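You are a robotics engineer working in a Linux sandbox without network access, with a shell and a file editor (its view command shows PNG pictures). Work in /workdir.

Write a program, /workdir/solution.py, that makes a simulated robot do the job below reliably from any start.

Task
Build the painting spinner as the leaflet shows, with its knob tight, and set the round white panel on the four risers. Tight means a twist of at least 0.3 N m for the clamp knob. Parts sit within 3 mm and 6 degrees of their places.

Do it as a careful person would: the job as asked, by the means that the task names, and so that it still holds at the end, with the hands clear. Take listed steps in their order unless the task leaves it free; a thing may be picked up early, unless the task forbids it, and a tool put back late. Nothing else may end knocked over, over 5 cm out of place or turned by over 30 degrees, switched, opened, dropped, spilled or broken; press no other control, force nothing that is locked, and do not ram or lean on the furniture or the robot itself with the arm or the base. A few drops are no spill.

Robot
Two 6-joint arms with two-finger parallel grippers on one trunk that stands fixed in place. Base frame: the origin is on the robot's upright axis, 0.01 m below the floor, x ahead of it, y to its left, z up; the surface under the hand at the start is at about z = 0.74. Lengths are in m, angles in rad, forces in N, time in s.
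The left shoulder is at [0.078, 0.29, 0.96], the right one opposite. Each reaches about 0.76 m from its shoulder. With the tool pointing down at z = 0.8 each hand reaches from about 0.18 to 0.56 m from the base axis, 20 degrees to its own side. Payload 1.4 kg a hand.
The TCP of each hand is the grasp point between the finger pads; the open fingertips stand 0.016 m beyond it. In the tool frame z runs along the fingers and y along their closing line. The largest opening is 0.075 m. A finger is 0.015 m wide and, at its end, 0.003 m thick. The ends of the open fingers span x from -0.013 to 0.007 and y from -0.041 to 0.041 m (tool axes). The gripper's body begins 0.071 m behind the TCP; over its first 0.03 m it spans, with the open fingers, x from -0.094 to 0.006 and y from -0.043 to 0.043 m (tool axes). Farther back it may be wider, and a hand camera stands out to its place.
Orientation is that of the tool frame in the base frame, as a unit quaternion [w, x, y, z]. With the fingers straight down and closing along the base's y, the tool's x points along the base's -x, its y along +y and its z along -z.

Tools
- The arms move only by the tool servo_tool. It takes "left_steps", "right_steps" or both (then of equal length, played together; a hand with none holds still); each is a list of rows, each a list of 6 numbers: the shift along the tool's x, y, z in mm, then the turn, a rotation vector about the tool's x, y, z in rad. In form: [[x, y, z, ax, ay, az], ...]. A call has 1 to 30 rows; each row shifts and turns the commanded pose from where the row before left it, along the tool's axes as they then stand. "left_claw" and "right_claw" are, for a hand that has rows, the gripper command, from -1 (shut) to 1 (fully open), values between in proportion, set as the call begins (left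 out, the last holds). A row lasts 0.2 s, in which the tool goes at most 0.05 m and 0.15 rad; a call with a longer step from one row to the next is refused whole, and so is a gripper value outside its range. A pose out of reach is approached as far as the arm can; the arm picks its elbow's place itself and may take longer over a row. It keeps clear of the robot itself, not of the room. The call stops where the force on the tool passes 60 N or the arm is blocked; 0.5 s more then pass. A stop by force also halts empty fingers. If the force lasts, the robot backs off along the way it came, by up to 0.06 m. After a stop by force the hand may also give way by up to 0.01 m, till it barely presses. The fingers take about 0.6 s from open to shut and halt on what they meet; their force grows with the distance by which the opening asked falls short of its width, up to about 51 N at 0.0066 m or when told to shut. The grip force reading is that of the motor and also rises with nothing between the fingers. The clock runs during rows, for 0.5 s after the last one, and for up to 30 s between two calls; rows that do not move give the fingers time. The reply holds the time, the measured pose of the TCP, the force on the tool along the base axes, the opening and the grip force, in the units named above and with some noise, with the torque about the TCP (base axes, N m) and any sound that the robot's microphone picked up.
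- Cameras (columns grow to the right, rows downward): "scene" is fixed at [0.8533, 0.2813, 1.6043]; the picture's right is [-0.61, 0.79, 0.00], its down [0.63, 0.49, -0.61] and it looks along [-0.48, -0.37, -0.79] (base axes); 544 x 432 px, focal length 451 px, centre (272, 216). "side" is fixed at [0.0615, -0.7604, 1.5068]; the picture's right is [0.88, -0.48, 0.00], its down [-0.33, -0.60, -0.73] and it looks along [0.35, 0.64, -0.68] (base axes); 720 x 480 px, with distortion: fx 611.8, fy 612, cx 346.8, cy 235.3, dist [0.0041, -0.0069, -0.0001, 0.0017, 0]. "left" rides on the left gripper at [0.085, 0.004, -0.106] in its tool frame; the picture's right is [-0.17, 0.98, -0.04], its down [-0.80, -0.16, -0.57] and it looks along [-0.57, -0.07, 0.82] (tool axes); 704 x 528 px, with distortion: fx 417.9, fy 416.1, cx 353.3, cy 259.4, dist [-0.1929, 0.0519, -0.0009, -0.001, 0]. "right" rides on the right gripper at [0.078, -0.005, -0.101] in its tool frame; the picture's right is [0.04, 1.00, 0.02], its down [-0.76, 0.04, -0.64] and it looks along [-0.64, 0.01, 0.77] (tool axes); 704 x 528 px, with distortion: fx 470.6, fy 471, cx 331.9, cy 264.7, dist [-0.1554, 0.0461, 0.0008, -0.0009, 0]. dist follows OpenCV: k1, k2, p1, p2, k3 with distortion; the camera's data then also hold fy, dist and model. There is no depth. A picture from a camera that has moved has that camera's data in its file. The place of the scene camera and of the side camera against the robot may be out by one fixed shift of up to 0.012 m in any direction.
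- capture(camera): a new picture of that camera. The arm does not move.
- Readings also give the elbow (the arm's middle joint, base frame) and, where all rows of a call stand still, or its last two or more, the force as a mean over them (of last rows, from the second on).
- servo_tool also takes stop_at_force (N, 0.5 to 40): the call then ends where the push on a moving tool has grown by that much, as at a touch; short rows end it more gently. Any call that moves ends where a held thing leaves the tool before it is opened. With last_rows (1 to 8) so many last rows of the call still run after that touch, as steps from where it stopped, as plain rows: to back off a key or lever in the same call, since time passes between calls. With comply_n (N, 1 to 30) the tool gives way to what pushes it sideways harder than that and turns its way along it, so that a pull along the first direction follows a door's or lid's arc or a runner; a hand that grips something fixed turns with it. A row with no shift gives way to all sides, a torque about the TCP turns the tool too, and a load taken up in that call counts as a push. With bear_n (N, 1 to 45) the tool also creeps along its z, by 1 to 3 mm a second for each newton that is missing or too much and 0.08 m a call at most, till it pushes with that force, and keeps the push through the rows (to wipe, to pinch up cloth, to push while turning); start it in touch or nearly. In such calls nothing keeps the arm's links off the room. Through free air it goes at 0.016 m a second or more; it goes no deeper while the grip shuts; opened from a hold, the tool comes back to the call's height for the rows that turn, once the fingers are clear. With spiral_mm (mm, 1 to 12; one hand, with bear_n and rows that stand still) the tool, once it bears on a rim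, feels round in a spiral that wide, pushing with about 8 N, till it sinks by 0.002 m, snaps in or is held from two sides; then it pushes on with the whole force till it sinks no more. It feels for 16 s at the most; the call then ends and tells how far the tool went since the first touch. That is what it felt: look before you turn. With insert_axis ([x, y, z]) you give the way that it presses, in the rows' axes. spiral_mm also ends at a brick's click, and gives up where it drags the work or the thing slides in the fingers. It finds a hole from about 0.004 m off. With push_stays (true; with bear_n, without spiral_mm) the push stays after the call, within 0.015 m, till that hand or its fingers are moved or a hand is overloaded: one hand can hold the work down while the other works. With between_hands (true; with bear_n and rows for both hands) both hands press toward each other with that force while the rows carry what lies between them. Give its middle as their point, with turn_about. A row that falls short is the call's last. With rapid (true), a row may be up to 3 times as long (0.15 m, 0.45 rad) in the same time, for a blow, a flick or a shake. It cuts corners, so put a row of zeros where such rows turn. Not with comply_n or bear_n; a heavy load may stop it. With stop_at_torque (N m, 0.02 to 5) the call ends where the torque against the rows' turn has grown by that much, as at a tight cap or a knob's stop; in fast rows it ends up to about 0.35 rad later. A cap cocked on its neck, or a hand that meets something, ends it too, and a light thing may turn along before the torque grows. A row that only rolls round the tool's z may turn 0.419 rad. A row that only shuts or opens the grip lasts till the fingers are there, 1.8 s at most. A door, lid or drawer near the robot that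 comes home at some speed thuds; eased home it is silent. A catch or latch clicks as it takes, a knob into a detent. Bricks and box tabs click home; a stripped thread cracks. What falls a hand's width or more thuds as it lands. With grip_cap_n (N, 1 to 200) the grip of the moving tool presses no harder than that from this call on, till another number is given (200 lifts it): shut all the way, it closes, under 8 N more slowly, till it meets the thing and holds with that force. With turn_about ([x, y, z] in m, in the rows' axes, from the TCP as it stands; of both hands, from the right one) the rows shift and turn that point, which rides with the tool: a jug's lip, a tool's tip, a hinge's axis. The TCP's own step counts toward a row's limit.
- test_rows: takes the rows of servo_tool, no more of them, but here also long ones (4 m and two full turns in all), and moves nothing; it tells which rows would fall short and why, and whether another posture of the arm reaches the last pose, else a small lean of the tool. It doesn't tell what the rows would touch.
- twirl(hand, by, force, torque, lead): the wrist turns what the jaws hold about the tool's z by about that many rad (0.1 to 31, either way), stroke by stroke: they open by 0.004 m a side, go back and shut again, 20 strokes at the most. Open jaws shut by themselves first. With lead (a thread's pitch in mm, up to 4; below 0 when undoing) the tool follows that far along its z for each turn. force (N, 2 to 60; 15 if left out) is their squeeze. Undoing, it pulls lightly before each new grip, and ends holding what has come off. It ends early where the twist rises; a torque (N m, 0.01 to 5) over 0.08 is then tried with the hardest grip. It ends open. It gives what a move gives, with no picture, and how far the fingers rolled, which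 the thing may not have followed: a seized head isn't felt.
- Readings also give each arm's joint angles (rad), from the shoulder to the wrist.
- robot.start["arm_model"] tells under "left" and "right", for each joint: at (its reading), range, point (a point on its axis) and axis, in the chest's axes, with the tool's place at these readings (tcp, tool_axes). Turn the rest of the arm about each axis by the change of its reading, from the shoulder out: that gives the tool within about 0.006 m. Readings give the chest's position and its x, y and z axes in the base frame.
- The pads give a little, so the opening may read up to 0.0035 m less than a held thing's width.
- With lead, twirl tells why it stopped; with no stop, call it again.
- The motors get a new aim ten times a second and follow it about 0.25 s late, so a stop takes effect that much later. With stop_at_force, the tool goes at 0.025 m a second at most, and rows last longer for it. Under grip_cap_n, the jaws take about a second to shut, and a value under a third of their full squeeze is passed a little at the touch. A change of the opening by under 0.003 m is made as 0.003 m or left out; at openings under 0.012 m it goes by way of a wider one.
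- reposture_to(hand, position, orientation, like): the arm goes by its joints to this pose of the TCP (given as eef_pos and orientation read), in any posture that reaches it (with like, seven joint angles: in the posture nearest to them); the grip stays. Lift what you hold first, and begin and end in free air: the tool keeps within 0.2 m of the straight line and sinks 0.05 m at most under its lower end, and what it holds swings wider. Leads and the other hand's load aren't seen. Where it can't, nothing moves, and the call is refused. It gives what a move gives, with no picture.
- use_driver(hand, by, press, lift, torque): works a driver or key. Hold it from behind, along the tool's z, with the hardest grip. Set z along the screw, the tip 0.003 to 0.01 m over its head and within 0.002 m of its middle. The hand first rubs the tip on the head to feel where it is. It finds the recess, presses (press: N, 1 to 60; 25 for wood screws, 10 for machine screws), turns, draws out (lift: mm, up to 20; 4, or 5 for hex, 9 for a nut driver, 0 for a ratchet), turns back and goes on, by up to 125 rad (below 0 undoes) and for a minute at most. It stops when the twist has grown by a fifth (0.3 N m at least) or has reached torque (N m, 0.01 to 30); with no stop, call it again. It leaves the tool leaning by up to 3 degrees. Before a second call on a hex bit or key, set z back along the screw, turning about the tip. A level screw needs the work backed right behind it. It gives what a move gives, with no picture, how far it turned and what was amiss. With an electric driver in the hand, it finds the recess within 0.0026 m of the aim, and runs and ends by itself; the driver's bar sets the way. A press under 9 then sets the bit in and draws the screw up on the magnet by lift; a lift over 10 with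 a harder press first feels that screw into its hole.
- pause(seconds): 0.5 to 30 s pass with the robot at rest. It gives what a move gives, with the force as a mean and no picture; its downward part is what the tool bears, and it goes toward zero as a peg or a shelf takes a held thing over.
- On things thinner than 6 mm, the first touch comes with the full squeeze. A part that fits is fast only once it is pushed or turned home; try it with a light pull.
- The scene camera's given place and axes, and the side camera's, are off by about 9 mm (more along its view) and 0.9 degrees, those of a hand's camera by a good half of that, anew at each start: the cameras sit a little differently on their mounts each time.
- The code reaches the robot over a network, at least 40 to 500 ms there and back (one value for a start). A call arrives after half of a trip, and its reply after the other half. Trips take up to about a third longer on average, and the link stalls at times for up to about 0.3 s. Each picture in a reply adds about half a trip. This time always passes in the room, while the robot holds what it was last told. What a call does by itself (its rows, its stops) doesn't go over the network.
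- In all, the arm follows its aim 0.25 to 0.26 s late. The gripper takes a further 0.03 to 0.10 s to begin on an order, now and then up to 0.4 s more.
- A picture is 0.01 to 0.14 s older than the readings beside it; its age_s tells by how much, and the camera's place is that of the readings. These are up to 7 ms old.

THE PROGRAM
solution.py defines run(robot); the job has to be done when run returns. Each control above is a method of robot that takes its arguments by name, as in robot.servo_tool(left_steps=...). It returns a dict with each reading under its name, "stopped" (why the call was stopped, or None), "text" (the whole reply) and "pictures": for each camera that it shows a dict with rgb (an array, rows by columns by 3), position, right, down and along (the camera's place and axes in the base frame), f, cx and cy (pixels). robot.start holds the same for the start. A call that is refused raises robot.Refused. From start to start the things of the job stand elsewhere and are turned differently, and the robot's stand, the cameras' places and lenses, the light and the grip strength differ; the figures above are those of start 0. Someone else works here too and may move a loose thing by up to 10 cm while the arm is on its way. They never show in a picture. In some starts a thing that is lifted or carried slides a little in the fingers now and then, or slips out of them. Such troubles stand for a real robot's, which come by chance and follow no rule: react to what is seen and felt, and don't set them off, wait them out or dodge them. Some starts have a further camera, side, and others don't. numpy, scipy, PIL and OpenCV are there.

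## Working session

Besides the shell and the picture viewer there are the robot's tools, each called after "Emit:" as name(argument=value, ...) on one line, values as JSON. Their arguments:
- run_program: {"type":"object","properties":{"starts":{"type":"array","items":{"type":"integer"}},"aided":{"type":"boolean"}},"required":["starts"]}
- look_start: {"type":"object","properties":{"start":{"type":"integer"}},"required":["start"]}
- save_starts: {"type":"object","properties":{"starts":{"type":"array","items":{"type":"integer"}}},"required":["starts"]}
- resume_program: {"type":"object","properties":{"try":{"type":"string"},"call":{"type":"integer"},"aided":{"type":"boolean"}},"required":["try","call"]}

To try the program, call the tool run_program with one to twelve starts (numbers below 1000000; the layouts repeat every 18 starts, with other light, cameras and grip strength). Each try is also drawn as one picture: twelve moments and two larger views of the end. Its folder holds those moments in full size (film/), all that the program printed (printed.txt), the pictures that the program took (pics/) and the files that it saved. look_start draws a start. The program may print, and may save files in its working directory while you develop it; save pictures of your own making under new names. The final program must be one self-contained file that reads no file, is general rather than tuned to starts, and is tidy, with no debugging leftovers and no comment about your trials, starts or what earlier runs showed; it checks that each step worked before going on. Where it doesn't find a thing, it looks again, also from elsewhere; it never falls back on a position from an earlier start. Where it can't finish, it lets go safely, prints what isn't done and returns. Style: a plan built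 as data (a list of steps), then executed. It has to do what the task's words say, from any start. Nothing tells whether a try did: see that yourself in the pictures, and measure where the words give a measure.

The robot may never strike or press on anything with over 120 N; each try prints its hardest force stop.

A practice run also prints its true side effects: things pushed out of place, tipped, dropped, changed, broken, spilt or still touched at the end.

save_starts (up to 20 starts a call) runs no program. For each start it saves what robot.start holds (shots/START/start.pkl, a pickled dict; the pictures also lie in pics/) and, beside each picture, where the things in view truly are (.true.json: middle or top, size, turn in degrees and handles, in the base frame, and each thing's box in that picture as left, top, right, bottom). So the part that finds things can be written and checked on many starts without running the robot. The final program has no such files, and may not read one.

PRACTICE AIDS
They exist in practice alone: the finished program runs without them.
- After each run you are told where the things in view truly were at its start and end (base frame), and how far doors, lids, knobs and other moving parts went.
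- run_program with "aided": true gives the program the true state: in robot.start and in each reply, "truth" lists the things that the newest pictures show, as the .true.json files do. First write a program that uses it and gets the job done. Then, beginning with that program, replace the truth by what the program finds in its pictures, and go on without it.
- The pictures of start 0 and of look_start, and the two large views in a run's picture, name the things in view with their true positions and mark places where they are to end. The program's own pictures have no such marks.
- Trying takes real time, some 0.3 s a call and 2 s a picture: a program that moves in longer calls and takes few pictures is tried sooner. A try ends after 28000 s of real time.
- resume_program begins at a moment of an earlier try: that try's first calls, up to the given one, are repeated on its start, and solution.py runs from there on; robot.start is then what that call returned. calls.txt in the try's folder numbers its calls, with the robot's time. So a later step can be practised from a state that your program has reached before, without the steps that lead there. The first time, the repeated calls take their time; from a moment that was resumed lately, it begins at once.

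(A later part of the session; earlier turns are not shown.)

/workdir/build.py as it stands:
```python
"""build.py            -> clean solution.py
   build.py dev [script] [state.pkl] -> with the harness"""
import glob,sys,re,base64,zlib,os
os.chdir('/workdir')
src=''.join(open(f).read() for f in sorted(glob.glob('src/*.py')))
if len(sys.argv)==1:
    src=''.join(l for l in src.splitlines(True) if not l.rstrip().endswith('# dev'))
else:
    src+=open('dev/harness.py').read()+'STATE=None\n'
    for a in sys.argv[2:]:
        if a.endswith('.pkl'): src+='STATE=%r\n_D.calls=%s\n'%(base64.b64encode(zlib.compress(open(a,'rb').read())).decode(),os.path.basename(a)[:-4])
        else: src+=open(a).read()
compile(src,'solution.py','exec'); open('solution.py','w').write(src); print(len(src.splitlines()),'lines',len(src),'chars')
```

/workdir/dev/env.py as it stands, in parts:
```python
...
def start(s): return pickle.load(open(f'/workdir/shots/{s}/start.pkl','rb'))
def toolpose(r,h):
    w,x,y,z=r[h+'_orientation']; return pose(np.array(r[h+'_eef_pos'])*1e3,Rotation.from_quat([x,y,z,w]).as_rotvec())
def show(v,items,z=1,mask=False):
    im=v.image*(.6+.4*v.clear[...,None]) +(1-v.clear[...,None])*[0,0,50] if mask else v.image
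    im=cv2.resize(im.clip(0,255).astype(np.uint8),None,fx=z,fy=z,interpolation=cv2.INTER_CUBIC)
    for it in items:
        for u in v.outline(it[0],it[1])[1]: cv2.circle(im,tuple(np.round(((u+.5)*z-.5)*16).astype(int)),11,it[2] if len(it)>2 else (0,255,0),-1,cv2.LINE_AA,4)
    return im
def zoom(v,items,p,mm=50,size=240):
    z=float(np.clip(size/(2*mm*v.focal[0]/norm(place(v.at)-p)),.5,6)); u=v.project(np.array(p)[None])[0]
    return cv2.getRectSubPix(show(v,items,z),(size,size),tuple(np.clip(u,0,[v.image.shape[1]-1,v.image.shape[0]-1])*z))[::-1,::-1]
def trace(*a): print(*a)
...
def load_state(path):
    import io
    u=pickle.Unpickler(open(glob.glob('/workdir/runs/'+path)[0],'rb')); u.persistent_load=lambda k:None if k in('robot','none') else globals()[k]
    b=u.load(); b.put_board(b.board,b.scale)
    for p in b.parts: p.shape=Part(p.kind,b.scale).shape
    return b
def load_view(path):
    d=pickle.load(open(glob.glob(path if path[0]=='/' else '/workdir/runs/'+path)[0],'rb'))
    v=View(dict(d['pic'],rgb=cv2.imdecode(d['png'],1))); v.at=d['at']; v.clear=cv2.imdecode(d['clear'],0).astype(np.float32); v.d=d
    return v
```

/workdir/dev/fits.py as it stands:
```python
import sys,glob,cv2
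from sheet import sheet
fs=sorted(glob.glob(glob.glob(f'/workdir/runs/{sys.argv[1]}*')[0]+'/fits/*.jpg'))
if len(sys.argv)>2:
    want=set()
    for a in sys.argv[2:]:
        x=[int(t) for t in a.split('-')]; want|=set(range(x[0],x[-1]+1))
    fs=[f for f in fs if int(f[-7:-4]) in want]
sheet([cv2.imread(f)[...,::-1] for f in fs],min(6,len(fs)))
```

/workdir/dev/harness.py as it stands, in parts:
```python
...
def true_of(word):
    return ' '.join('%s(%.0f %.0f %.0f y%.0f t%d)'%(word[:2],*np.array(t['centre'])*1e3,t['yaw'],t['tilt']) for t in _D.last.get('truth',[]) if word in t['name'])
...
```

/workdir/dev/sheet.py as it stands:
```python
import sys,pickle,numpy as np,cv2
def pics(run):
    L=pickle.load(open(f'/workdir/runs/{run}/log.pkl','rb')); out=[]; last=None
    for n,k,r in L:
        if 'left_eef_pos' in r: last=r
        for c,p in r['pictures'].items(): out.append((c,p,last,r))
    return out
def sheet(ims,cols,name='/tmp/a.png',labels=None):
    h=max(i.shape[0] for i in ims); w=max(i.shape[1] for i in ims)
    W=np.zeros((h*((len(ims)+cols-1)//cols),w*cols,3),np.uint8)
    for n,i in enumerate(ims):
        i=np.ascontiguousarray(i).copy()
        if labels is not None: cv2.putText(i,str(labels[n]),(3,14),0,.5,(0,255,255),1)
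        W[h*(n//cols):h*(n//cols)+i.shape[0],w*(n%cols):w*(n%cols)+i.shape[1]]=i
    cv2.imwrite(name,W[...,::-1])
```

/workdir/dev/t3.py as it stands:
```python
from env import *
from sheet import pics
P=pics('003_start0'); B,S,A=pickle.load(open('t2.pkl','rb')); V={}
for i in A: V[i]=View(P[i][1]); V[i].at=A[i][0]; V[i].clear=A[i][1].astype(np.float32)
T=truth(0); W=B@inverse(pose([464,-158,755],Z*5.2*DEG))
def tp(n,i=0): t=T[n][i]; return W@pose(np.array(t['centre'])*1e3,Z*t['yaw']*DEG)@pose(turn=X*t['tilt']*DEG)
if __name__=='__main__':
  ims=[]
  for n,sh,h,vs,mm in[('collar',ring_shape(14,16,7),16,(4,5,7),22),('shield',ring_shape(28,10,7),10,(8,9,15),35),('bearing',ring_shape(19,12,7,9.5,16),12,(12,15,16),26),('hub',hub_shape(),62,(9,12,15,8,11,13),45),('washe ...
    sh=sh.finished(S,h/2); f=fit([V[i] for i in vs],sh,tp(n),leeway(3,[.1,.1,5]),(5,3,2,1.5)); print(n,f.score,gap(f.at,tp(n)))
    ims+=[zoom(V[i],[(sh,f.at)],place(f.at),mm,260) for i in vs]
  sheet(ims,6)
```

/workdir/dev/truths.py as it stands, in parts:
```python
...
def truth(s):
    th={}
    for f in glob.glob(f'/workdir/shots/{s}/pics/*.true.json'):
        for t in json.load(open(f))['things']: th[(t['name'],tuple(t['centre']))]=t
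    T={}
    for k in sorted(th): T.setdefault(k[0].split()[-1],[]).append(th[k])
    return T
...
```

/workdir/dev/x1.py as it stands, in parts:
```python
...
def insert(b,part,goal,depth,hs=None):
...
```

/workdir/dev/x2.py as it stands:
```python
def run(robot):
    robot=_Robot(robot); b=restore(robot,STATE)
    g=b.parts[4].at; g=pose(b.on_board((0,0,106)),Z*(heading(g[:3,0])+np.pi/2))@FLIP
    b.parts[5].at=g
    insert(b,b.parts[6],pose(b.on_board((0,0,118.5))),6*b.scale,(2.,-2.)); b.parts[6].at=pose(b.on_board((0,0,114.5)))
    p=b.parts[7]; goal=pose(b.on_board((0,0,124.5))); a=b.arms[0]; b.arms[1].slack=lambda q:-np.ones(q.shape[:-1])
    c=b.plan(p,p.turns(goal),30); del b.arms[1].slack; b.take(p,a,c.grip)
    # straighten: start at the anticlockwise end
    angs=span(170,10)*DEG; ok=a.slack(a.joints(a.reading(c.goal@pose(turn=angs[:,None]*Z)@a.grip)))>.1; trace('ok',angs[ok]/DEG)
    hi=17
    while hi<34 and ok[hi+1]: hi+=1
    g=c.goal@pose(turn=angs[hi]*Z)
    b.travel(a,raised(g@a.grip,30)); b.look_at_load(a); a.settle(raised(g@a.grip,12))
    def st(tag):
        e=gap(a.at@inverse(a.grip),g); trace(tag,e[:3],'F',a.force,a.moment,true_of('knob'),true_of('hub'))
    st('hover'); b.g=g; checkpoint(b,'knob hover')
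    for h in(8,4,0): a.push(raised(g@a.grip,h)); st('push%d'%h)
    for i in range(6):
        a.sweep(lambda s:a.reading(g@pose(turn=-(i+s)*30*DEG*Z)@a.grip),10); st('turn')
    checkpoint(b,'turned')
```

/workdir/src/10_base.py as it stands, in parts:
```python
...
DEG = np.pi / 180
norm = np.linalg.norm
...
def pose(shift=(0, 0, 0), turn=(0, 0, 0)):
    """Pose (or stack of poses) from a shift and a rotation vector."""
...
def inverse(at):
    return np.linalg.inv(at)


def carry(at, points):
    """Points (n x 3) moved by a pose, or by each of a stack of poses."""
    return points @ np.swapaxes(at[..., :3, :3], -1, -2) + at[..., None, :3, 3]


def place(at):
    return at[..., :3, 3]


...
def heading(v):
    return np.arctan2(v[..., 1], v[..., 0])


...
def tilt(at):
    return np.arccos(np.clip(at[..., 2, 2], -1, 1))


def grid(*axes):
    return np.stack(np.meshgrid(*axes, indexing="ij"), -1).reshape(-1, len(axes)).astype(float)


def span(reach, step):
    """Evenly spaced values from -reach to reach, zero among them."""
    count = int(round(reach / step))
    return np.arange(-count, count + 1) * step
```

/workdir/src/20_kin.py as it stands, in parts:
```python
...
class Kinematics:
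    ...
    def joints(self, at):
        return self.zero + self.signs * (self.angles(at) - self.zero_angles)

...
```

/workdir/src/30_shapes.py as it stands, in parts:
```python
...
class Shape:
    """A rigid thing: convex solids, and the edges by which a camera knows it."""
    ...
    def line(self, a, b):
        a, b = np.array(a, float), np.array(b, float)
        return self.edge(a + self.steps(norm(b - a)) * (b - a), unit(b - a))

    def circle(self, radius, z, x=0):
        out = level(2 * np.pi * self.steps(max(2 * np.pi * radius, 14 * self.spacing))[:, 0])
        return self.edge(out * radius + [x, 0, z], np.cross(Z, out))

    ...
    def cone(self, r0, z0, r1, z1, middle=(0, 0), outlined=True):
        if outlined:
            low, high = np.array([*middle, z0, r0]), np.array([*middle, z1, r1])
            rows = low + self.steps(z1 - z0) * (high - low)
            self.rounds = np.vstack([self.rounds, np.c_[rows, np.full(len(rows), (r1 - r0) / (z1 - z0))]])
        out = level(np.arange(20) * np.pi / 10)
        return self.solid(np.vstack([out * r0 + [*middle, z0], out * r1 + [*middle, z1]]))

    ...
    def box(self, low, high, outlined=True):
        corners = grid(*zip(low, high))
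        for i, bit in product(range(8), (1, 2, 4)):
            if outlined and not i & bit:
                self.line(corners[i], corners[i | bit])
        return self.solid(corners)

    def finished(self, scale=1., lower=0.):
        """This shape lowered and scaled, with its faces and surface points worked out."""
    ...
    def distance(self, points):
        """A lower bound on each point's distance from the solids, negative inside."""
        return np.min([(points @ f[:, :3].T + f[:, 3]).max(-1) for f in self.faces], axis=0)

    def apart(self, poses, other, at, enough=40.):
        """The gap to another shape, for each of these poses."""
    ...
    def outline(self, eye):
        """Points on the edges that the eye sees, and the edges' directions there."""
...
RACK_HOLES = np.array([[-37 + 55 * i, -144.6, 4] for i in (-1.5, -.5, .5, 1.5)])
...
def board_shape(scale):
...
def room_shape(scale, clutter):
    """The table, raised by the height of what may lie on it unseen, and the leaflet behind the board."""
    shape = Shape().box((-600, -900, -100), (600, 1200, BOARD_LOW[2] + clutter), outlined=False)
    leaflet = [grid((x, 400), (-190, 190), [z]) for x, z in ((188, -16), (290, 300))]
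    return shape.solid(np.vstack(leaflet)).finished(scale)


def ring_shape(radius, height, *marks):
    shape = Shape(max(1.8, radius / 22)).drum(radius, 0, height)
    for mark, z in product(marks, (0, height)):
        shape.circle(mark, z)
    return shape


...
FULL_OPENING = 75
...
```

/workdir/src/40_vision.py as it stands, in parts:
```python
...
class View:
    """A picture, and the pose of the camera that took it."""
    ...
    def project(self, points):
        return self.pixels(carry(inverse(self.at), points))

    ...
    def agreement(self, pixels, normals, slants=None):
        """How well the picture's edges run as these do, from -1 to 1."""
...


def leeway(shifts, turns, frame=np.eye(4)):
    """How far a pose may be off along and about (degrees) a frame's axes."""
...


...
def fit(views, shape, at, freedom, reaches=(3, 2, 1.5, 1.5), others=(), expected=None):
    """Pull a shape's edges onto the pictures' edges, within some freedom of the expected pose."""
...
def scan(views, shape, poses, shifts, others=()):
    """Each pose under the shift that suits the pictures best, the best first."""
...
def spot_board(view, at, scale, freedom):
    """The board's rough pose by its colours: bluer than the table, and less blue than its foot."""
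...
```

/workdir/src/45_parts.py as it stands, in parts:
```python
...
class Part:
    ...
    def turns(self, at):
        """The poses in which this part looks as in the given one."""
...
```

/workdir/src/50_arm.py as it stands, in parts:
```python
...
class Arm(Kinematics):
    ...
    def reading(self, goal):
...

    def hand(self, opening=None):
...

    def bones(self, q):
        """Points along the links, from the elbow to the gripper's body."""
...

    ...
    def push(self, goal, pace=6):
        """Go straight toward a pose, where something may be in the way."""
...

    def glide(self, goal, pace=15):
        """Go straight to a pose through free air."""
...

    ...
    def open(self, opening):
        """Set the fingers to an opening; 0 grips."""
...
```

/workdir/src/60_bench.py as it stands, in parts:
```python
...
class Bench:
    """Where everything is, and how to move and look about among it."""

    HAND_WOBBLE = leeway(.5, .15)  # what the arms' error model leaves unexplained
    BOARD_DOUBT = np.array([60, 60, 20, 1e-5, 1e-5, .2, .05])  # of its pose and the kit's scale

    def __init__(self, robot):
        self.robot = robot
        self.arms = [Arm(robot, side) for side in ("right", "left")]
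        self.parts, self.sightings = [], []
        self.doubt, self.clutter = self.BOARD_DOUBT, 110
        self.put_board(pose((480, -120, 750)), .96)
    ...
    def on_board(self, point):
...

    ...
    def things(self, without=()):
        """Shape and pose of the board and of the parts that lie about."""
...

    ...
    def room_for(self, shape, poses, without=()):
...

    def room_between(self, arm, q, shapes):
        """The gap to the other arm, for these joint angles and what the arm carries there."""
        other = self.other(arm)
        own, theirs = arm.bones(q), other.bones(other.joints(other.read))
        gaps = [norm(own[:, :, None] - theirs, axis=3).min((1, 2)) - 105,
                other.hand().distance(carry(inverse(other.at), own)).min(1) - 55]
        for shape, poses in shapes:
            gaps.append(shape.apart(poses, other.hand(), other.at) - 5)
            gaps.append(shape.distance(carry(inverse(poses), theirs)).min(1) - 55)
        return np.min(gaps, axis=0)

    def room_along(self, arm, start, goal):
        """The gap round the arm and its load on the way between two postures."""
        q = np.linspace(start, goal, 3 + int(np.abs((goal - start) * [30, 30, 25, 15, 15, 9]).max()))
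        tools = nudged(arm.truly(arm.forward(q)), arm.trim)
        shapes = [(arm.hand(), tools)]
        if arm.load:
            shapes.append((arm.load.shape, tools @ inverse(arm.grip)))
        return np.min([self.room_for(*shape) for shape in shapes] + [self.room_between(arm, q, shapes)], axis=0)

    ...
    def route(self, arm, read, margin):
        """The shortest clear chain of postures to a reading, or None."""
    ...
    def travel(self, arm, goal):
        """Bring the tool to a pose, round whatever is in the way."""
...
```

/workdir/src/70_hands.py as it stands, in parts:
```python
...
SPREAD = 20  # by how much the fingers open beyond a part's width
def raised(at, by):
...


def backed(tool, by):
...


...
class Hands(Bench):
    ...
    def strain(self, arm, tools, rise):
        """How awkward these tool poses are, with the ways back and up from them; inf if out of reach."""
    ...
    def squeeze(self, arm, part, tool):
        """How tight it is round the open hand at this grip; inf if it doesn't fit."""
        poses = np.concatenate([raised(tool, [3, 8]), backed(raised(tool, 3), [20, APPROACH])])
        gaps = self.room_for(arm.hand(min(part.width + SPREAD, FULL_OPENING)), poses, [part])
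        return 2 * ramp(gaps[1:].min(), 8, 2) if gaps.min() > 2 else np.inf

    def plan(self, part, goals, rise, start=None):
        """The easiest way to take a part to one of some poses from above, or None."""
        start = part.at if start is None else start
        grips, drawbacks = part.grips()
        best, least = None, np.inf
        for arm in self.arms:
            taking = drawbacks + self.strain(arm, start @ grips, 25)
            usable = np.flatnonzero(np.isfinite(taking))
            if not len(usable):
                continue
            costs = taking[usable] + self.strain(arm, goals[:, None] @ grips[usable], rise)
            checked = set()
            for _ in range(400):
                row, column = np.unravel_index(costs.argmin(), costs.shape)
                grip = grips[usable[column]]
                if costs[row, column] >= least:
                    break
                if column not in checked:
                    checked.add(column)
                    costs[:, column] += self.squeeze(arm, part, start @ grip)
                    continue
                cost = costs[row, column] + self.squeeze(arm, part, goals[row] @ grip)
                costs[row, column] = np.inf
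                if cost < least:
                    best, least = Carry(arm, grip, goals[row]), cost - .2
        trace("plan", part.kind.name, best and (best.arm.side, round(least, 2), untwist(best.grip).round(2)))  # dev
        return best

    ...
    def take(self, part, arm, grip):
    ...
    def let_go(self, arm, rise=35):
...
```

View /tmp/a.png

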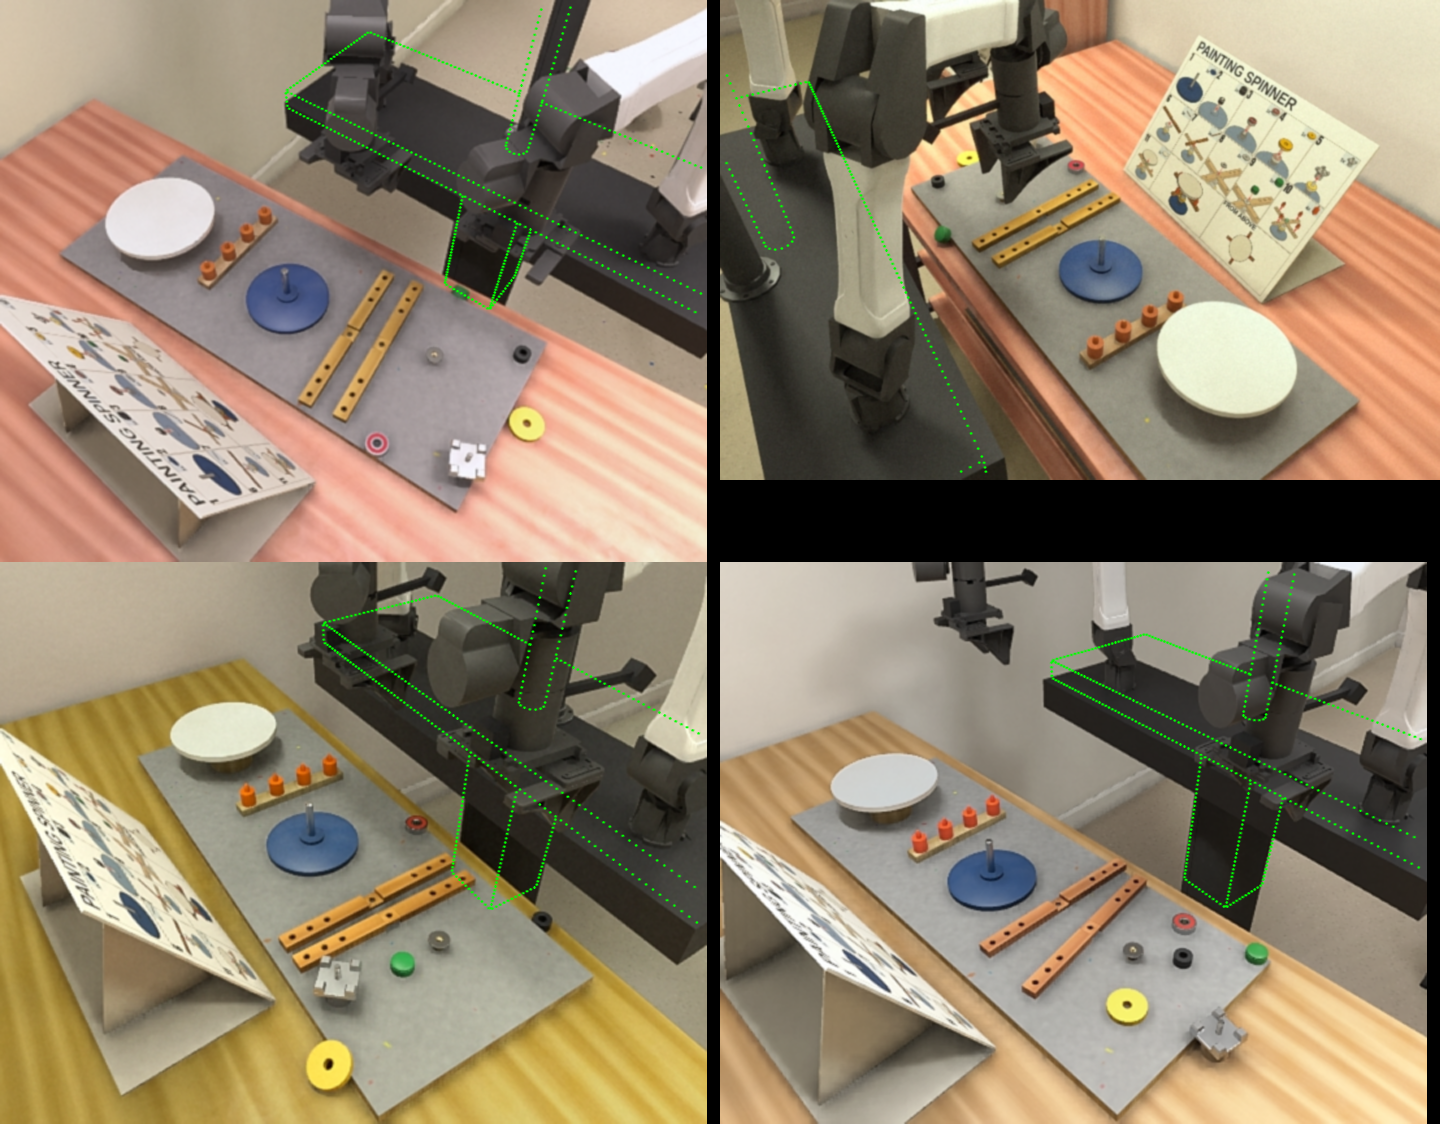

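```bash
cd /workdir/dev; python - <<'E'
from env import *
from scipy.optimize import least_squares
V=[View(start(s)['pictures'][c]) for s,c in((0,'scene'),(5,'scene'),(0,'side'),(3,'scene'))]
for px in([(285/1.3,107/1.3),(323/1.3,118/1.3),(276,461)],[(287/1.3,130/1.3),(326/1.3,147/1.3)]):
    r=least_squares(lambda p:np.concatenate([v.project(p[None])[0]-u for v,u in zip(V,px)]),[130.,-450,860]); print(r.x,r.fun)
print(least_squares(lambda p:V[2].project(np.r_[p,865][None])[0]-(27,278),[0.,0]).x)
ims=[]
for s in [25 if s==7 else s for s in range(18)]:
    d=start(s); T=truth(s); VV={c:View(p) for c,p in d['pictures'].items()}
    r=np.array([t['centre'] for t in T['riser']])*1e3; sc=norm(r[-1]-r[0])/165; B=pose(r.mean(0),Z*heading(r[-1]-r[0]))@pose(-sc*(RACK_HOLES.mean(0)+25.5*Z))
    v=VV['scene']; f=fit([v],board_shape(sc),spot_board(v,B,sc,leeway(20,[3,3,7])),leeway(20,2),(6,4,3,2,1.5))
    sh=Shape(10).box((0,0,0),(1,1,1)); c=[(188,-190,-16),(188,190,-16),(290,190,300),(290,-190,300)]
    for i in range(4): sh.line(c[i],c[i-1])
    ims.append(cv2.resize(show(v,[(sh.finished(sc),f.at)]),None,fx=.55,fy=.55,interpolation=cv2.INTER_AREA))
sheet(ims,6,labels=range(18))
E
```

```text
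[ 146.31 -441.94  867.67] [-0.66  1.9   3.36 -2.34  0.88  0.26]
[ 115.95 -480.45  773.36] [-2.09  1.53  2.44 -1.25]
[-57.65 -18.05]
```

View /tmp/a.png

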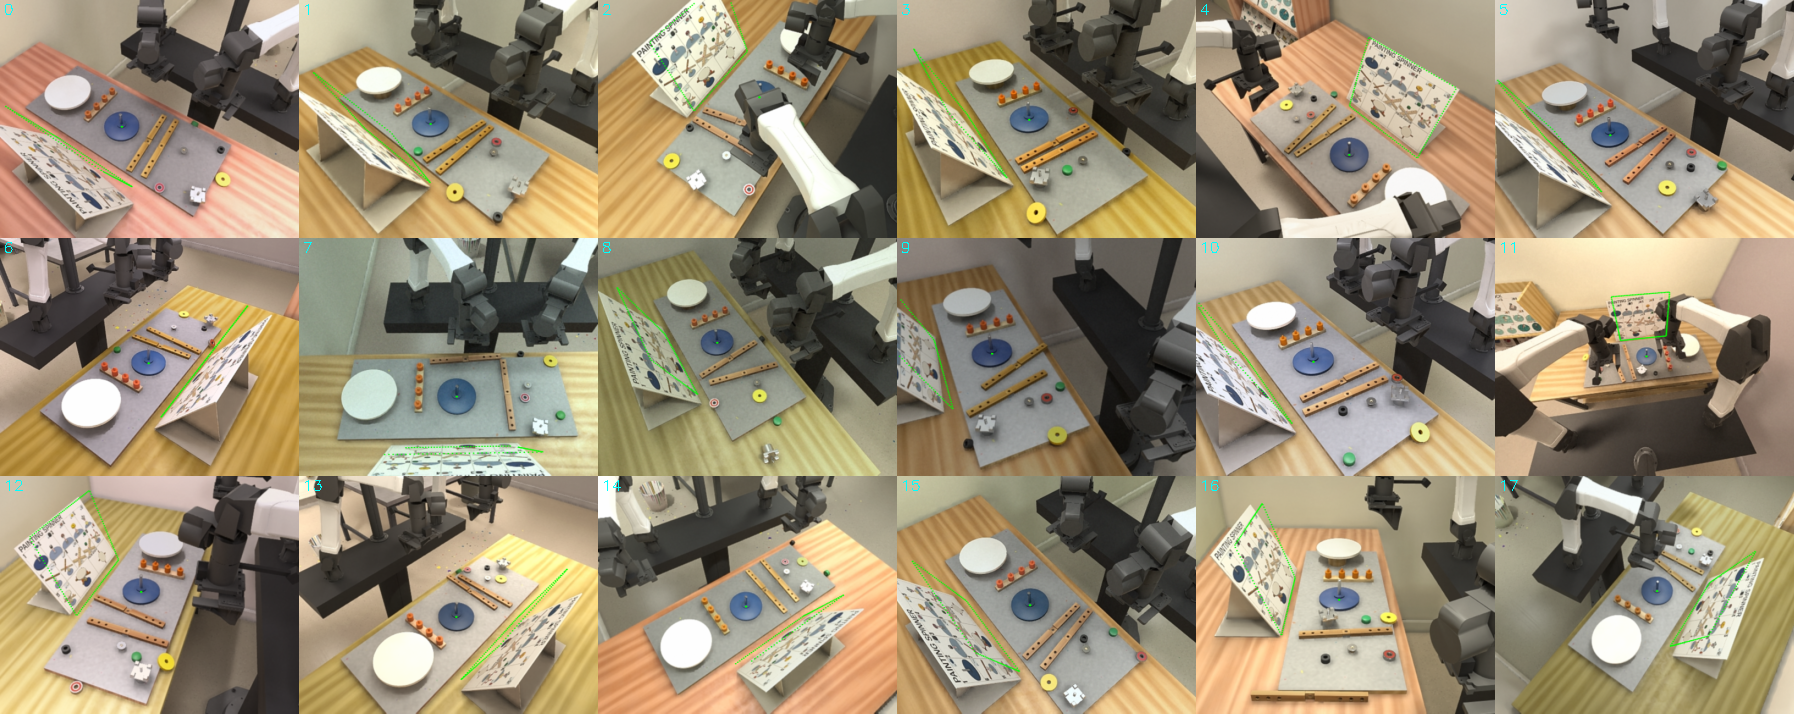

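```bash
cd /workdir/dev; grep HALT ../runs/009_start0/trace.txt | grep -o "right_eef_pos.*right_ft"; python - <<'E'
from env import *
import re
b=load_state('009*/states/220.pkl'); a=b.arms[0]
t=open('../runs/009_start0/trace.txt').read(); t=t[t.index('HALT'):]
r={k:eval(re.search(k+r': (\[.*?\])',t).group(1)) for k in('right_eef_pos','right_orientation')}
T=toolpose(r,'right'); tr=Shape(10).box((-140,-450,795),(140,450,865)).finished()
print(a.hand(75).apart(T[None],tr,np.eye(4),200.),tr.distance(a.bones(a.joints(T))), carry(T,place(a.lens)[None]), [tr.distance(carry(T,c)).min().round() for c in a.hand(75).solids])
print(carry(inverse(T),a.bones(a.joints(T))))
E
```

```text
right_eef_pos: [0.2964, 0.0374, 0.8321]right_orientation: [-0.116, 0.931, -0.298, 0.175]right_ft
[12.7] [326.41 296.9  267.4  237.89 208.38 178.88 117.95 107.49] [[322.08 -16.9  943.24]] [np.float64(148.0), np.float64(102.0), np.float64(107.0), np.float64(52.0), np.float64(13.0), np.float64(51.0), np.float64(95.0), np.float64(163.0)]
[[  73.28  138.12 -421.96]
 [  54.57  109.56 -384.83]
 [  35.85   81.   -347.71]
 [  17.14   52.44 -310.58]
 [  -1.58   23.88 -273.46]
 [ -20.29   -4.68 -236.33]
 [ -51.66  -38.78 -166.36]
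 [ -43.96    0.03 -166.36]]
```

View /workdir/runs/009_start0/film/11_334s.png

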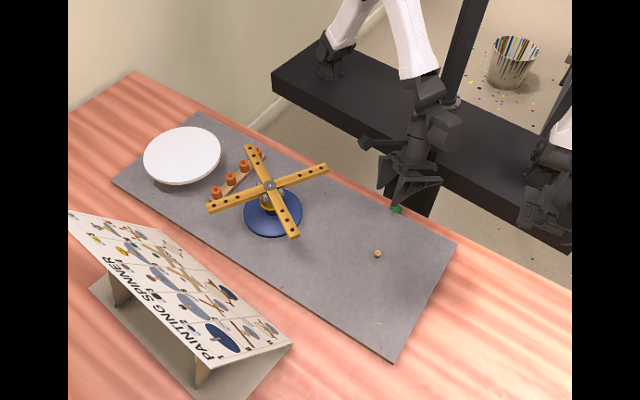

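```bash
cd /workdir; python - <<'E'
s=open('src/30_shapes.py').read()
s=s.replace("(-190, 190)","(-210, 210)")
s=s.replace('''def ring_shape(''','''def trunk_shape():
    """The beam that bears the arms, with the distance that the robot keeps from it."""
    return Shape(25).box((-160, -470, 775), (160, 470, 885)).finished()


def ring_shape(''')
open('src/30_shapes.py','w').write(s)
s=open('src/60_bench.py').read()
s=s.replace('''    def room_between(''','''    def room_at(self, arm, tools, opening=None, without=()):
        """The gap round the hand and the wrist at these tool poses."""
        hand, read = arm.hand(opening), arm.reading(tools)
        wrist = carry(tools @ inverse(read), arm.bones(arm.joints(read))[:, -3:])
        gaps = [shape.distance(carry(inverse(at), wrist)).min(1) - 42
                for shape, at in self.things() + [(self.room_shape, self.board)]]
        return np.min(gaps + [self.room_for(hand, tools, without), hand.apart(read, self.TRUNK, np.eye(4))], axis=0)

    def room_between(''')
s=s.replace('''        return np.min([self.room_for(*shape) for shape in shapes] + [self.room_between(arm, q, shapes)], axis=0)''','''        gaps = [self.room_at(arm, tools), self.room_between(arm, q, shapes)]
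        return np.min(gaps + [self.room_for(*shape) for shape in shapes[1:]], axis=0)''')
s=s.replace('''    HAND_WOBBLE =''','''    TRUNK = trunk_shape()
    HAND_WOBBLE =''')
open('src/60_bench.py','w').write(s)
s=open('src/70_hands.py').read()
s=s.replace("self.room_for(arm.hand(min(part.width + SPREAD, FULL_OPENING)), poses, [part])","self.room_at(arm, poses, min(part.width + SPREAD, FULL_OPENING), [part])")
s=s.replace("taking = drawbacks + self.strain(arm, start @ grips, 25)","taking = drawbacks + self.strain(arm, start @ grips, 25) + 4 * np.abs((start @ grips)[:, 2, 1])")
open('src/70_hands.py','w').write(s)
s=open('dev/x2.py').read()
s=s.replace("insert(b,b.parts[6],pose(b.on_board((0,0,118.5))),6*b.scale,(2.,-2.)); ","")
open('dev/x2.py','w').write(s)
E
cd dev; python - <<'E'
from env import *
b=load_state('009*/states/220.pkl')
p=b.parts[6];p.at=pose(b.on_board((0,0,114.5)))
p=b.parts[7]; goal=pose(b.on_board((0,0,124.5))); a=b.arms[0]; b.arms[1].slack=lambda q:-np.ones(q.shape[:-1])
c=b.plan(p,p.turns(goal),30); print(p.at@c.grip, b.route(a,a.reading(backed(p.at@c.grip,45)),22))
E
cd ..; python build.py dev dev/x1.py dev/x2.py runs/009_start0/states/220.pkl
```

```text
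plan clamp knob ('right', np.float64(5.1), array([ 7.51,  0.  , 11.61, -0.  , -2.3 , -0.  ]))
[[ -0.99  -0.09  -0.07 270.31]
 [ -0.09   1.    -0.01  64.33]
 [  0.07   0.    -1.   769.81]
 [  0.     0.     0.     1.  ]] [[ 0.28  0.54  1.24  1.19  1.23 -0.99]
 [ 0.95  0.88  1.23  1.13  1.53  0.85]]
1231 lines 176604 chars
```

```bash
cd /workdir; python - <<'E'
s=open('dev/x2.py').read()
s=s.replace("c=b.plan(p,p.turns(goal),30); del","""c=b.plan(p,p.turns(goal),30); b.take(p,a,c.grip); w=pose(b.on_board((-130,200,0)))@pose(turn=-Y*25*DEG); w=raised(w,-carry(pose(turn=-Y*25*DEG),p.shape.corners)[:,2].min())
    b.travel(a,raised(w@a.grip,25)); a.glide(raised(w@a.grip,3)); a.push(raised(w@a.grip,-2)); b.let_go(a); p.at=pose(b.on_board((-130,200,8.5))); trace('relay',true_of('knob'))
    c=b.plan(p,p.turns(goal),30); del""")
open('dev/x2.py','w').write(s)
E
python build.py dev dev/x1.py dev/x2.py runs/009_start0/states/220.pkl
```

```text
1233 lines 176959 chars
```

Emit:
resume_program(try="009_start0", call=220, aided=true)

```text
start 0: the program ran to its end; ended at 393 s after 44 calls; force stops 0; side effects: spinner knob is still touched; picture: runs/010_start0/film.png
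truly, at the start (base frame, m): spacer collar middle [0.31, 0.21, 0.762], turned -139.0 degrees; ball bearing middle [0.575, 0.118, 0.761], turned -116.0 degrees; drip shield middle [0.402, 0.273, 0.745], turned -113.0 degrees; spinner hub middle [0.524, 0.235, 0.784], turned -151.0 degrees; wide washer middle [0.403, 0.102, 0.77], turned -97.0 degrees; spinner arm middle [0.454, -0.03, 0.762], turned -170.0 degrees; spinner arm middle [0.44, 0.025, 0.762], turned -170.0 degrees; panel riser middle [0.363, -0.305, 0.783], turned -17.0 degrees; panel riser middle [0.415, -0.3, 0.783], turned 21.0 degrees; panel riser middle [0.467, -0.295, 0.783], turned 154.0 degrees; panel riser middle [0.519, -0.291, 0.783], turned -67.0 degrees; round painting panel middle [0.501, -0.424, 0.813], turned -15.0 degrees; clamp knob middle [0.263, 0.065, 0.756], turned 131.0 degrees; spinner foot middle [0.464, -0.158, 0.796], turned -85.0 degrees; spinner work board middle [0.455, -0.159, 0.773], turned -85.0 degrees
truly, at the end (base frame, m): spacer collar middle [0.464, -0.158, 0.785], turned 87.0 degrees; drip shield middle [0.464, -0.158, 0.809], turned -97.0 degrees; spinner hub middle [0.465, -0.158, 0.843], turned 141.0 degrees; wide washer middle [0.465, -0.159, 0.864], turned -92.0 degrees; spinner arm middle [0.465, -0.159, 0.856], turned 141.0 degrees; spinner arm middle [0.465, -0.159, 0.856], turned -129.0 degrees; panel riser middle [0.363, -0.305, 0.783], turned -17.0 degrees; panel riser middle [0.415, -0.3, 0.783], turned 21.0 degrees; panel riser middle [0.467, -0.295, 0.783], turned 154.0 degrees; panel riser middle [0.519, -0.291, 0.783], turned -67.0 degrees; round painting panel middle [0.501, -0.424, 0.813], turned -15.0 degrees; clamp knob middle [0.465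, -0.159, 0.878], turned 25.0 degrees; spinner foot middle [0.464, -0.158, 0.796], turned -85.0 degrees; spinner work board middle [0.455, -0.159, 0.773], turned -85.0 degrees; spinner leaflet middle [0.761, -0.13, 0.872], turned -91.0 degrees
```

```bash
cd /workdir; cat runs/010_start0/trace.txt | grep -v " view " | cut -c1-190
```

```text
220 t0 restored [ 0.   0.   0.2  0.  -0.   0. ]
220 t0 restored [ 0.  0.  0.  0.  0. -0.]
220 t0 plan clamp knob ('right', np.float64(5.1), array([ 7.51,  0.  , 11.61, -0.  , -2.3 , -0.  ]))
224 t334 fit#1 before clamp knob sc 0.18 n151 [272.7  64.6 756.2] tilt 43.8 [-0.22 -0.   -0.01 -0.    0.   -0.04]
229 t341 gripped 29.40 30.26 [-0.18 -0.74 -0.61 -0.    0.    0.01] 51.20
231 t343 fit#2 held clamp knob sc 0.37 n86 [270.   64.9 778.8] tilt 40.0 [ 3.21 -0.17 -1.2  -0.08  3.6  -0.08]
237 t351 relay kn(329 19 763 y140 t0)
237 t351 plan clamp knob ('right', np.float64(0.29), array([-2.  , -3.46, 12.35, -1.45,  2.51,  0.2 ]))
241 t357 fit#3 before clamp knob sc 0.10 n138 [334.7  18.7 763.3] tilt 0.0 [-0.02 -0.45  0.    0.   -0.   -0.  ]
247 t365 gripped 28.70 30.26 [-0.91 -0.78  0.62  0.    0.    0.  ] 51.50
249 t367 fit#4 held clamp knob sc 0.30 n78 [335.1  18.8 784.3] tilt 0.3 [ 0.33 -0.08  0.46  0.12 -0.02 -0.03]
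249 t367 ok [-70. -60. -50. -40. -30. -20. -10.   0.  10.  20.  30.  40.  50.  60.  70.  80.  90. 100. 110. 120. 130. 140.]
252 t373 fit#5 held clamp knob sc 0.33 n77 [ 474.3 -159.   904.9] tilt 0.4 [-0.12 -0.    0.13 -0.05 -0.19  0.01]
255 t377 hover [-0.41  0.45 12.32] F [ 0.2 -0.6  0.5] [0.   0.01 0.01] kn(462 -156 885 y-156 t0) hu(465 -158 843 y154 t0)
255 t377 CHECKPOINT knob hover wall 76 cpu 3
256 t378 push8 [-1.2   0.64  8.52] F [0.5 0.4 0.7] [-0.01 -0.01 -0.01] kn(461 -157 881 y-155 t0) hu(465 -158 843 y154 t0)
257 t379 push4 [0.07 0.53 6.38] F [ 2.  -0.3  7.3] [ 0.01 -0.03 -0.01] kn(462 -156 880 y-156 t0) hu(465 -158 843 y154 t0)
258 t380 push0 [ 0.4  -0.59  5.62] F [ 1.6  0.4 13.6] [-0.04 -0.01 -0.02] kn(462 -156 880 y-156 t1) hu(465 -158 843 y154 t0)
259 t382 turn [-0.35 -1.03  4.37] F [ 0.2 -1.2  9.9] [ 0.08  0.03 -0.02] kn(464 -157 878 y174 t1) hu(464 -158 843 y153 t1)
260 t384 turn [-0.9  -0.35  4.36] F [ 0.3 -1.1 10.6] [ 0.08 -0.05  0.02] kn(465 -157 878 y144 t1) hu(465 -158 843 y150 t1)
261 t386 turn [-1.74 -0.2   4.2 ] F [-1.  -1.2  8.5] [ 0.05 -0.09 -0.02] kn(465 -157 878 y115 t1) hu(465 -158 843 y149 t1)
262 t389 turn [-2.05  0.33  4.18] F [-2.2 -0.8  8.3] [-0.06 -0.1   0.01] kn(466 -158 878 y85 t1) hu(465 -158 843 y147 t1)
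263 t391 turn [-1.68  0.84  3.87] F [-2.3 -0.6  8.1] [-0.03 -0.08  0.01] kn(465 -159 878 y55 t1) hu(465 -158 843 y144 t1)
264 t393 turn [-0.47  0.65  4.03] F [-3.7 -0.6  7.8] [-0.08 -0.04  0.01] kn(465 -159 878 y25 t2) hu(465 -158 843 y141 t1)
264 t393 CHECKPOINT turned wall 131 cpu 3
```

```bash
cd /workdir; python dev/fits.py 010
```

```text
(no output)
```

View /tmp/a.png

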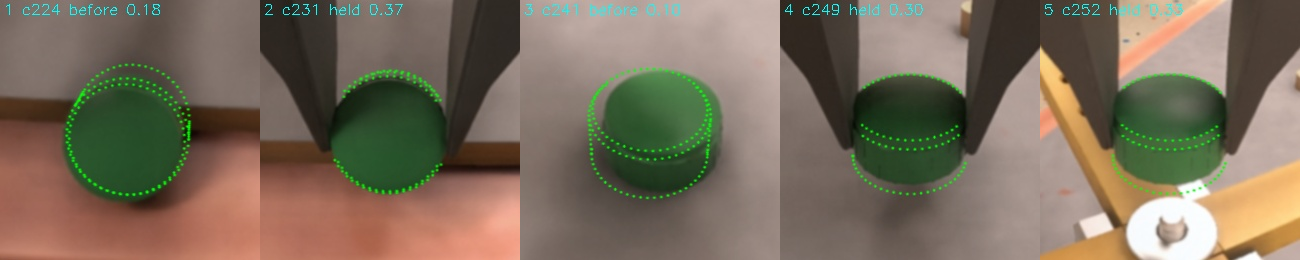

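```bash
cd /workdir/dev; cat > t5.py <<'E'
from t3 import *
vs=[load_view('010*/views/%04d.pkl'%c) for c in(241,249,252,224)]
ims=[]
for v in vs:
    at=[p[1] for p in v.d['parts'] if 'knob' in p[0]][0]
    if any(p[2] for p in v.d['parts']): at=v.at@inverse(v.d['lens'])@inverse(v.d['grip'])
    v.k=at
for i in (21,5): V[i].k=pose(place(tp('knob')),-Y*44*DEG); vs.append(V[i])
def knob(R=16,h=11,r=14.5,t=14): 
    return Shape(1.8).cone(R,0,R,h).circle(R,0).circle(R,h).cone(R,h,r,t).circle(r,t).cone(r,t,5,17,outlined=False).circle(4.5,0).finished(S,8.5)
P0=dict(R=16,h=11,r=14.5,t=14)
for rnd,step in enumerate((1,.5,.5,.25,.25)):
    sh=knob(**P0)
    for v in vs:
        if rnd<2: v.k=scan([v],sh,[v.k],grid(span(8,.5),span(8,.5),[0]))[0]
        v.k=fit([v],sh,v.k,leeway([3,3,.3],[.1,.1 if tilt(v.k)<.2 else 5,.1]),(2,1.5,1.5)).at
    def sc(P):
        sh=knob(**P); return np.mean([v.agreement(*v.outline(sh,v.k)[1:]).mean() for v in vs])
    for k in P0: P0[k]=max((P0[k]+d*step for d in(-2,-1,0,1,2)),key=lambda x:sc({**P0,k:x}))
print(P0,sc(P0))
for v in vs: v.image=(v.image/255)**.6*255
sheet([zoom(v,it,place(v.k),22,250) for k in(0,1) for v in vs for it in[[(knob(**P0),v.k)][:k]]],6)
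E
python t5.py
```

```text
Traceback (most recent call last):
  File "/workdir/dev/t5.py", line 19, in <module>
    for k in P0: P0[k]=max((P0[k]+d*step for d in(-2,-1,0,1,2)),key=lambda x:sc({**P0,k:x}))
                       ~~~^^^^^^^^^^^^^^^^^^^^^^^^^^^^^^^^^^^^^^^^^^^^^^^^^^^^^^^^^^^^^^^^^^
  File "/workdir/dev/t5.py", line 19, in <lambda>
    for k in P0: P0[k]=max((P0[k]+d*step for d in(-2,-1,0,1,2)),key=lambda x:sc({**P0,k:x}))
                                                                             ~~^^^^^^^^^^^^
  File "/workdir/dev/t5.py", line 18, in sc
    sh=knob(**P); return np.mean([v.agreement(*v.outline(sh,v.k)[1:]).mean() for v in vs])
  File "/workdir/dev/t5.py", line 10, in knob
    return Shape(1.8).cone(R,0,R,h).circle(R,0).circle(R,h).cone(R,h,r,t).circle(r,t).cone(r,t,5,17,outlined=False).circle(4.5,0).finished(S,8.5)
           ~~~~~~~~~~~~~~~~~~~~~~~~~~~~~~~~~~~~~~~~~~~~~~~~~~~~~^^^^^^^^^
  File "/workdir/src/30_shapes.py", line 38, in cone
    self.rounds = np.vstack([self.rounds, np.c_[rows, np.full(len(rows), (r1 - r0) / (z1 - z0))]])
                                                                         ~~~~~~~~~~^~~~~~~~~~~
ZeroDivisionError: float division by zero
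```

View /tmp/a.png

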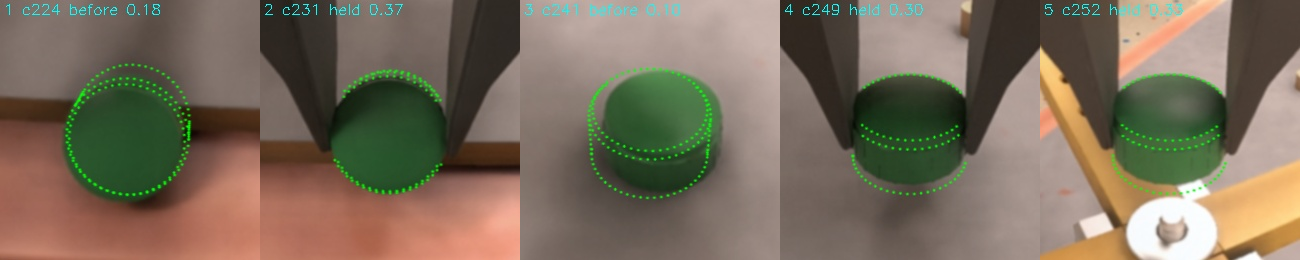

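```bash
cd /workdir/dev; python - <<'E'
s=open('t5.py').read()
s=s.replace("def knob(R=16,h=11,r=14.5,t=14): \n    return Shape(1.8).cone(R,0,R,h).circle(R,0).circle(R,h).cone(R,h,r,t).circle(r,t).cone(r,t,5,17,outlined=False)","def knob(R=16,h=11,r=14.5,t=14,b=0): \n    return Shape(1.8).cone(R,b,R,h).circle(R,b).cone(R,h,r,t+.01).circle(r,t)").replace("P0=dict(R=16,h=11,r=14.5,t=14)","P0=dict(R=15.5,h=13,r=14.5,t=17,b=3)")
open('t5.py','w').write(s)
E
python t5.py
```

```text
{'R': 15.5, 'h': 14.25, 'r': 15.0, 't': 17.0, 'b': 3.0} 0.6129723142894024
```

View /tmp/a.png

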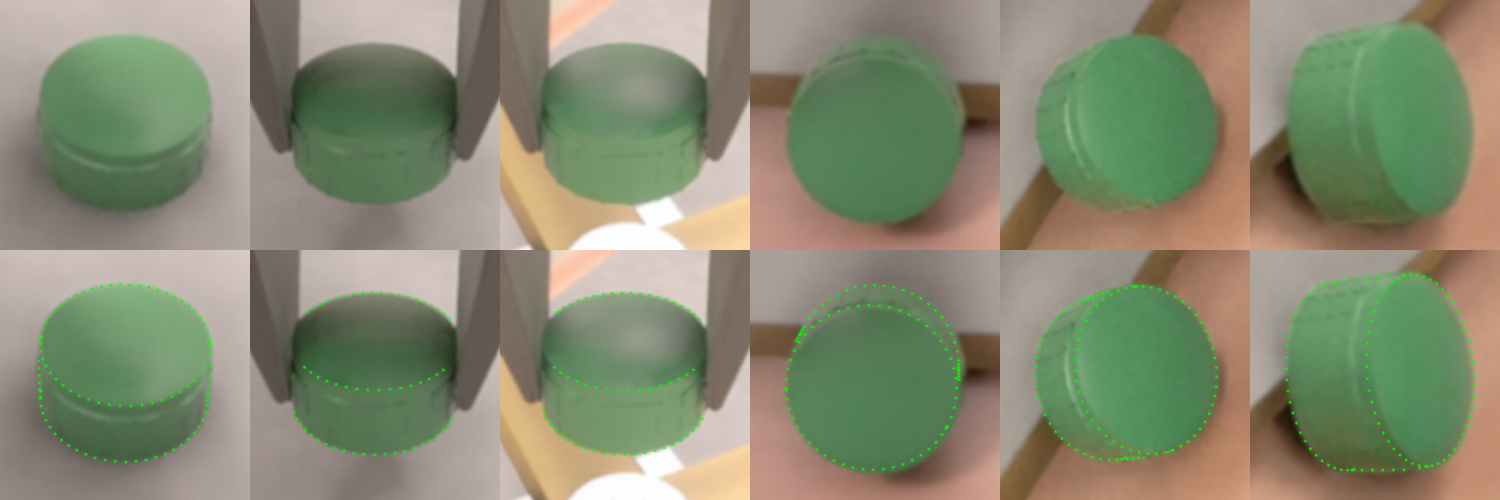

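```bash
cd /workdir/dev; cat >> t5.py <<'E'
for v in vs[:4]: print(place(v.k)-place(v.d['board'])+[464.3,-158,755], 'tool heading',heading(-(v.at@inverse(v.d['lens']))[:3,0])/DEG, 'in tool',place(v.d['lens']@inverse(v.at)@v.k))
E
python t5.py; grep " view " ../runs/010_start0/trace.txt;  grep " view " ../runs/007_start0/trace.txt
```

```text
{'R': 15.5, 'h': 14.25, 'r': 15.0, 't': 17.0, 'b': 3.0} 0.6129723142894024
[326.59  15.72 763.71] tool heading 60.09419487727658 in tool [ 2.51 -4.52 59.33]
[324.57  18.17 784.43] tool heading 59.847862744965326 in tool [ 1.25 -0.12 12.02]
[ 464.34 -159.64  905.1 ] tool heading 124.43025246053172 in tool [ 1.19 -0.11 12.09]
[260.88  65.93 756.14] tool heading 5.866779742530827 in tool [-4.24  3.27 59.21]
224 t334 view r sc 0.30 n51 chg 0.0 0.00 trim 0.0 0.00 s0.9456
231 t343 view r sc 0.39 n47 chg 0.0 0.00 trim 0.0 0.00 s0.9456
241 t357 view r sc 0.81 n66 chg 0.7 0.15 trim 0.3 0.10 s0.9456
249 t367 view r sc 0.74 n61 chg 0.4 0.10 trim 0.2 0.08 s0.9456
252 t373 view r sc 0.80 n128 chg 0.7 0.09 trim 0.6 0.05 s0.9456
70 t114 view l sc 0.74 n26 chg 0.0 0.00 trim 0.0 0.00 s0.9456
77 t123 view l sc 0.73 n26 chg 0.0 0.00 trim 0.0 0.00 s0.9456
80 t129 view l sc 0.58 n290 chg 0.9 0.15 trim 0.3 0.03 s0.9456
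95 t152 view l sc 0.57 n262 chg 1.6 0.11 trim 0.2 0.06 s0.9456
102 t160 view l sc 0.59 n171 chg 0.5 0.36 trim 0.2 0.21 s0.9456
105 t168 view l sc 0.56 n259 chg 0.6 0.04 trim 0.3 0.02 s0.9456
122 t192 view l sc 0.74 n30 chg 0.0 0.00 trim 0.0 0.00 s0.9456
132 t203 view l sc 0.34 n28 chg 0.0 0.00 trim 0.0 0.00 s0.9456
135 t209 view l sc 0.53 n161 chg 0.2 0.20 trim 0.2 0.15 s0.9456
151 t233 view r sc 0.71 n229 chg 0.7 0.11 trim 0.5 0.09 s0.9456
155 t238 view r sc 0.72 n130 chg 0.9 0.13 trim 0.6 0.09 s0.9456
162 t246 view r sc 0.73 n166 chg 0.7 0.14 trim 0.4 0.10 s0.9456
165 t251 view r sc 0.66 n224 chg 0.6 0.15 trim 0.5 0.11 s0.9456
179 t269 view r sc 0.68 n191 chg 0.7 0.17 trim 0.6 0.15 s0.9456
```

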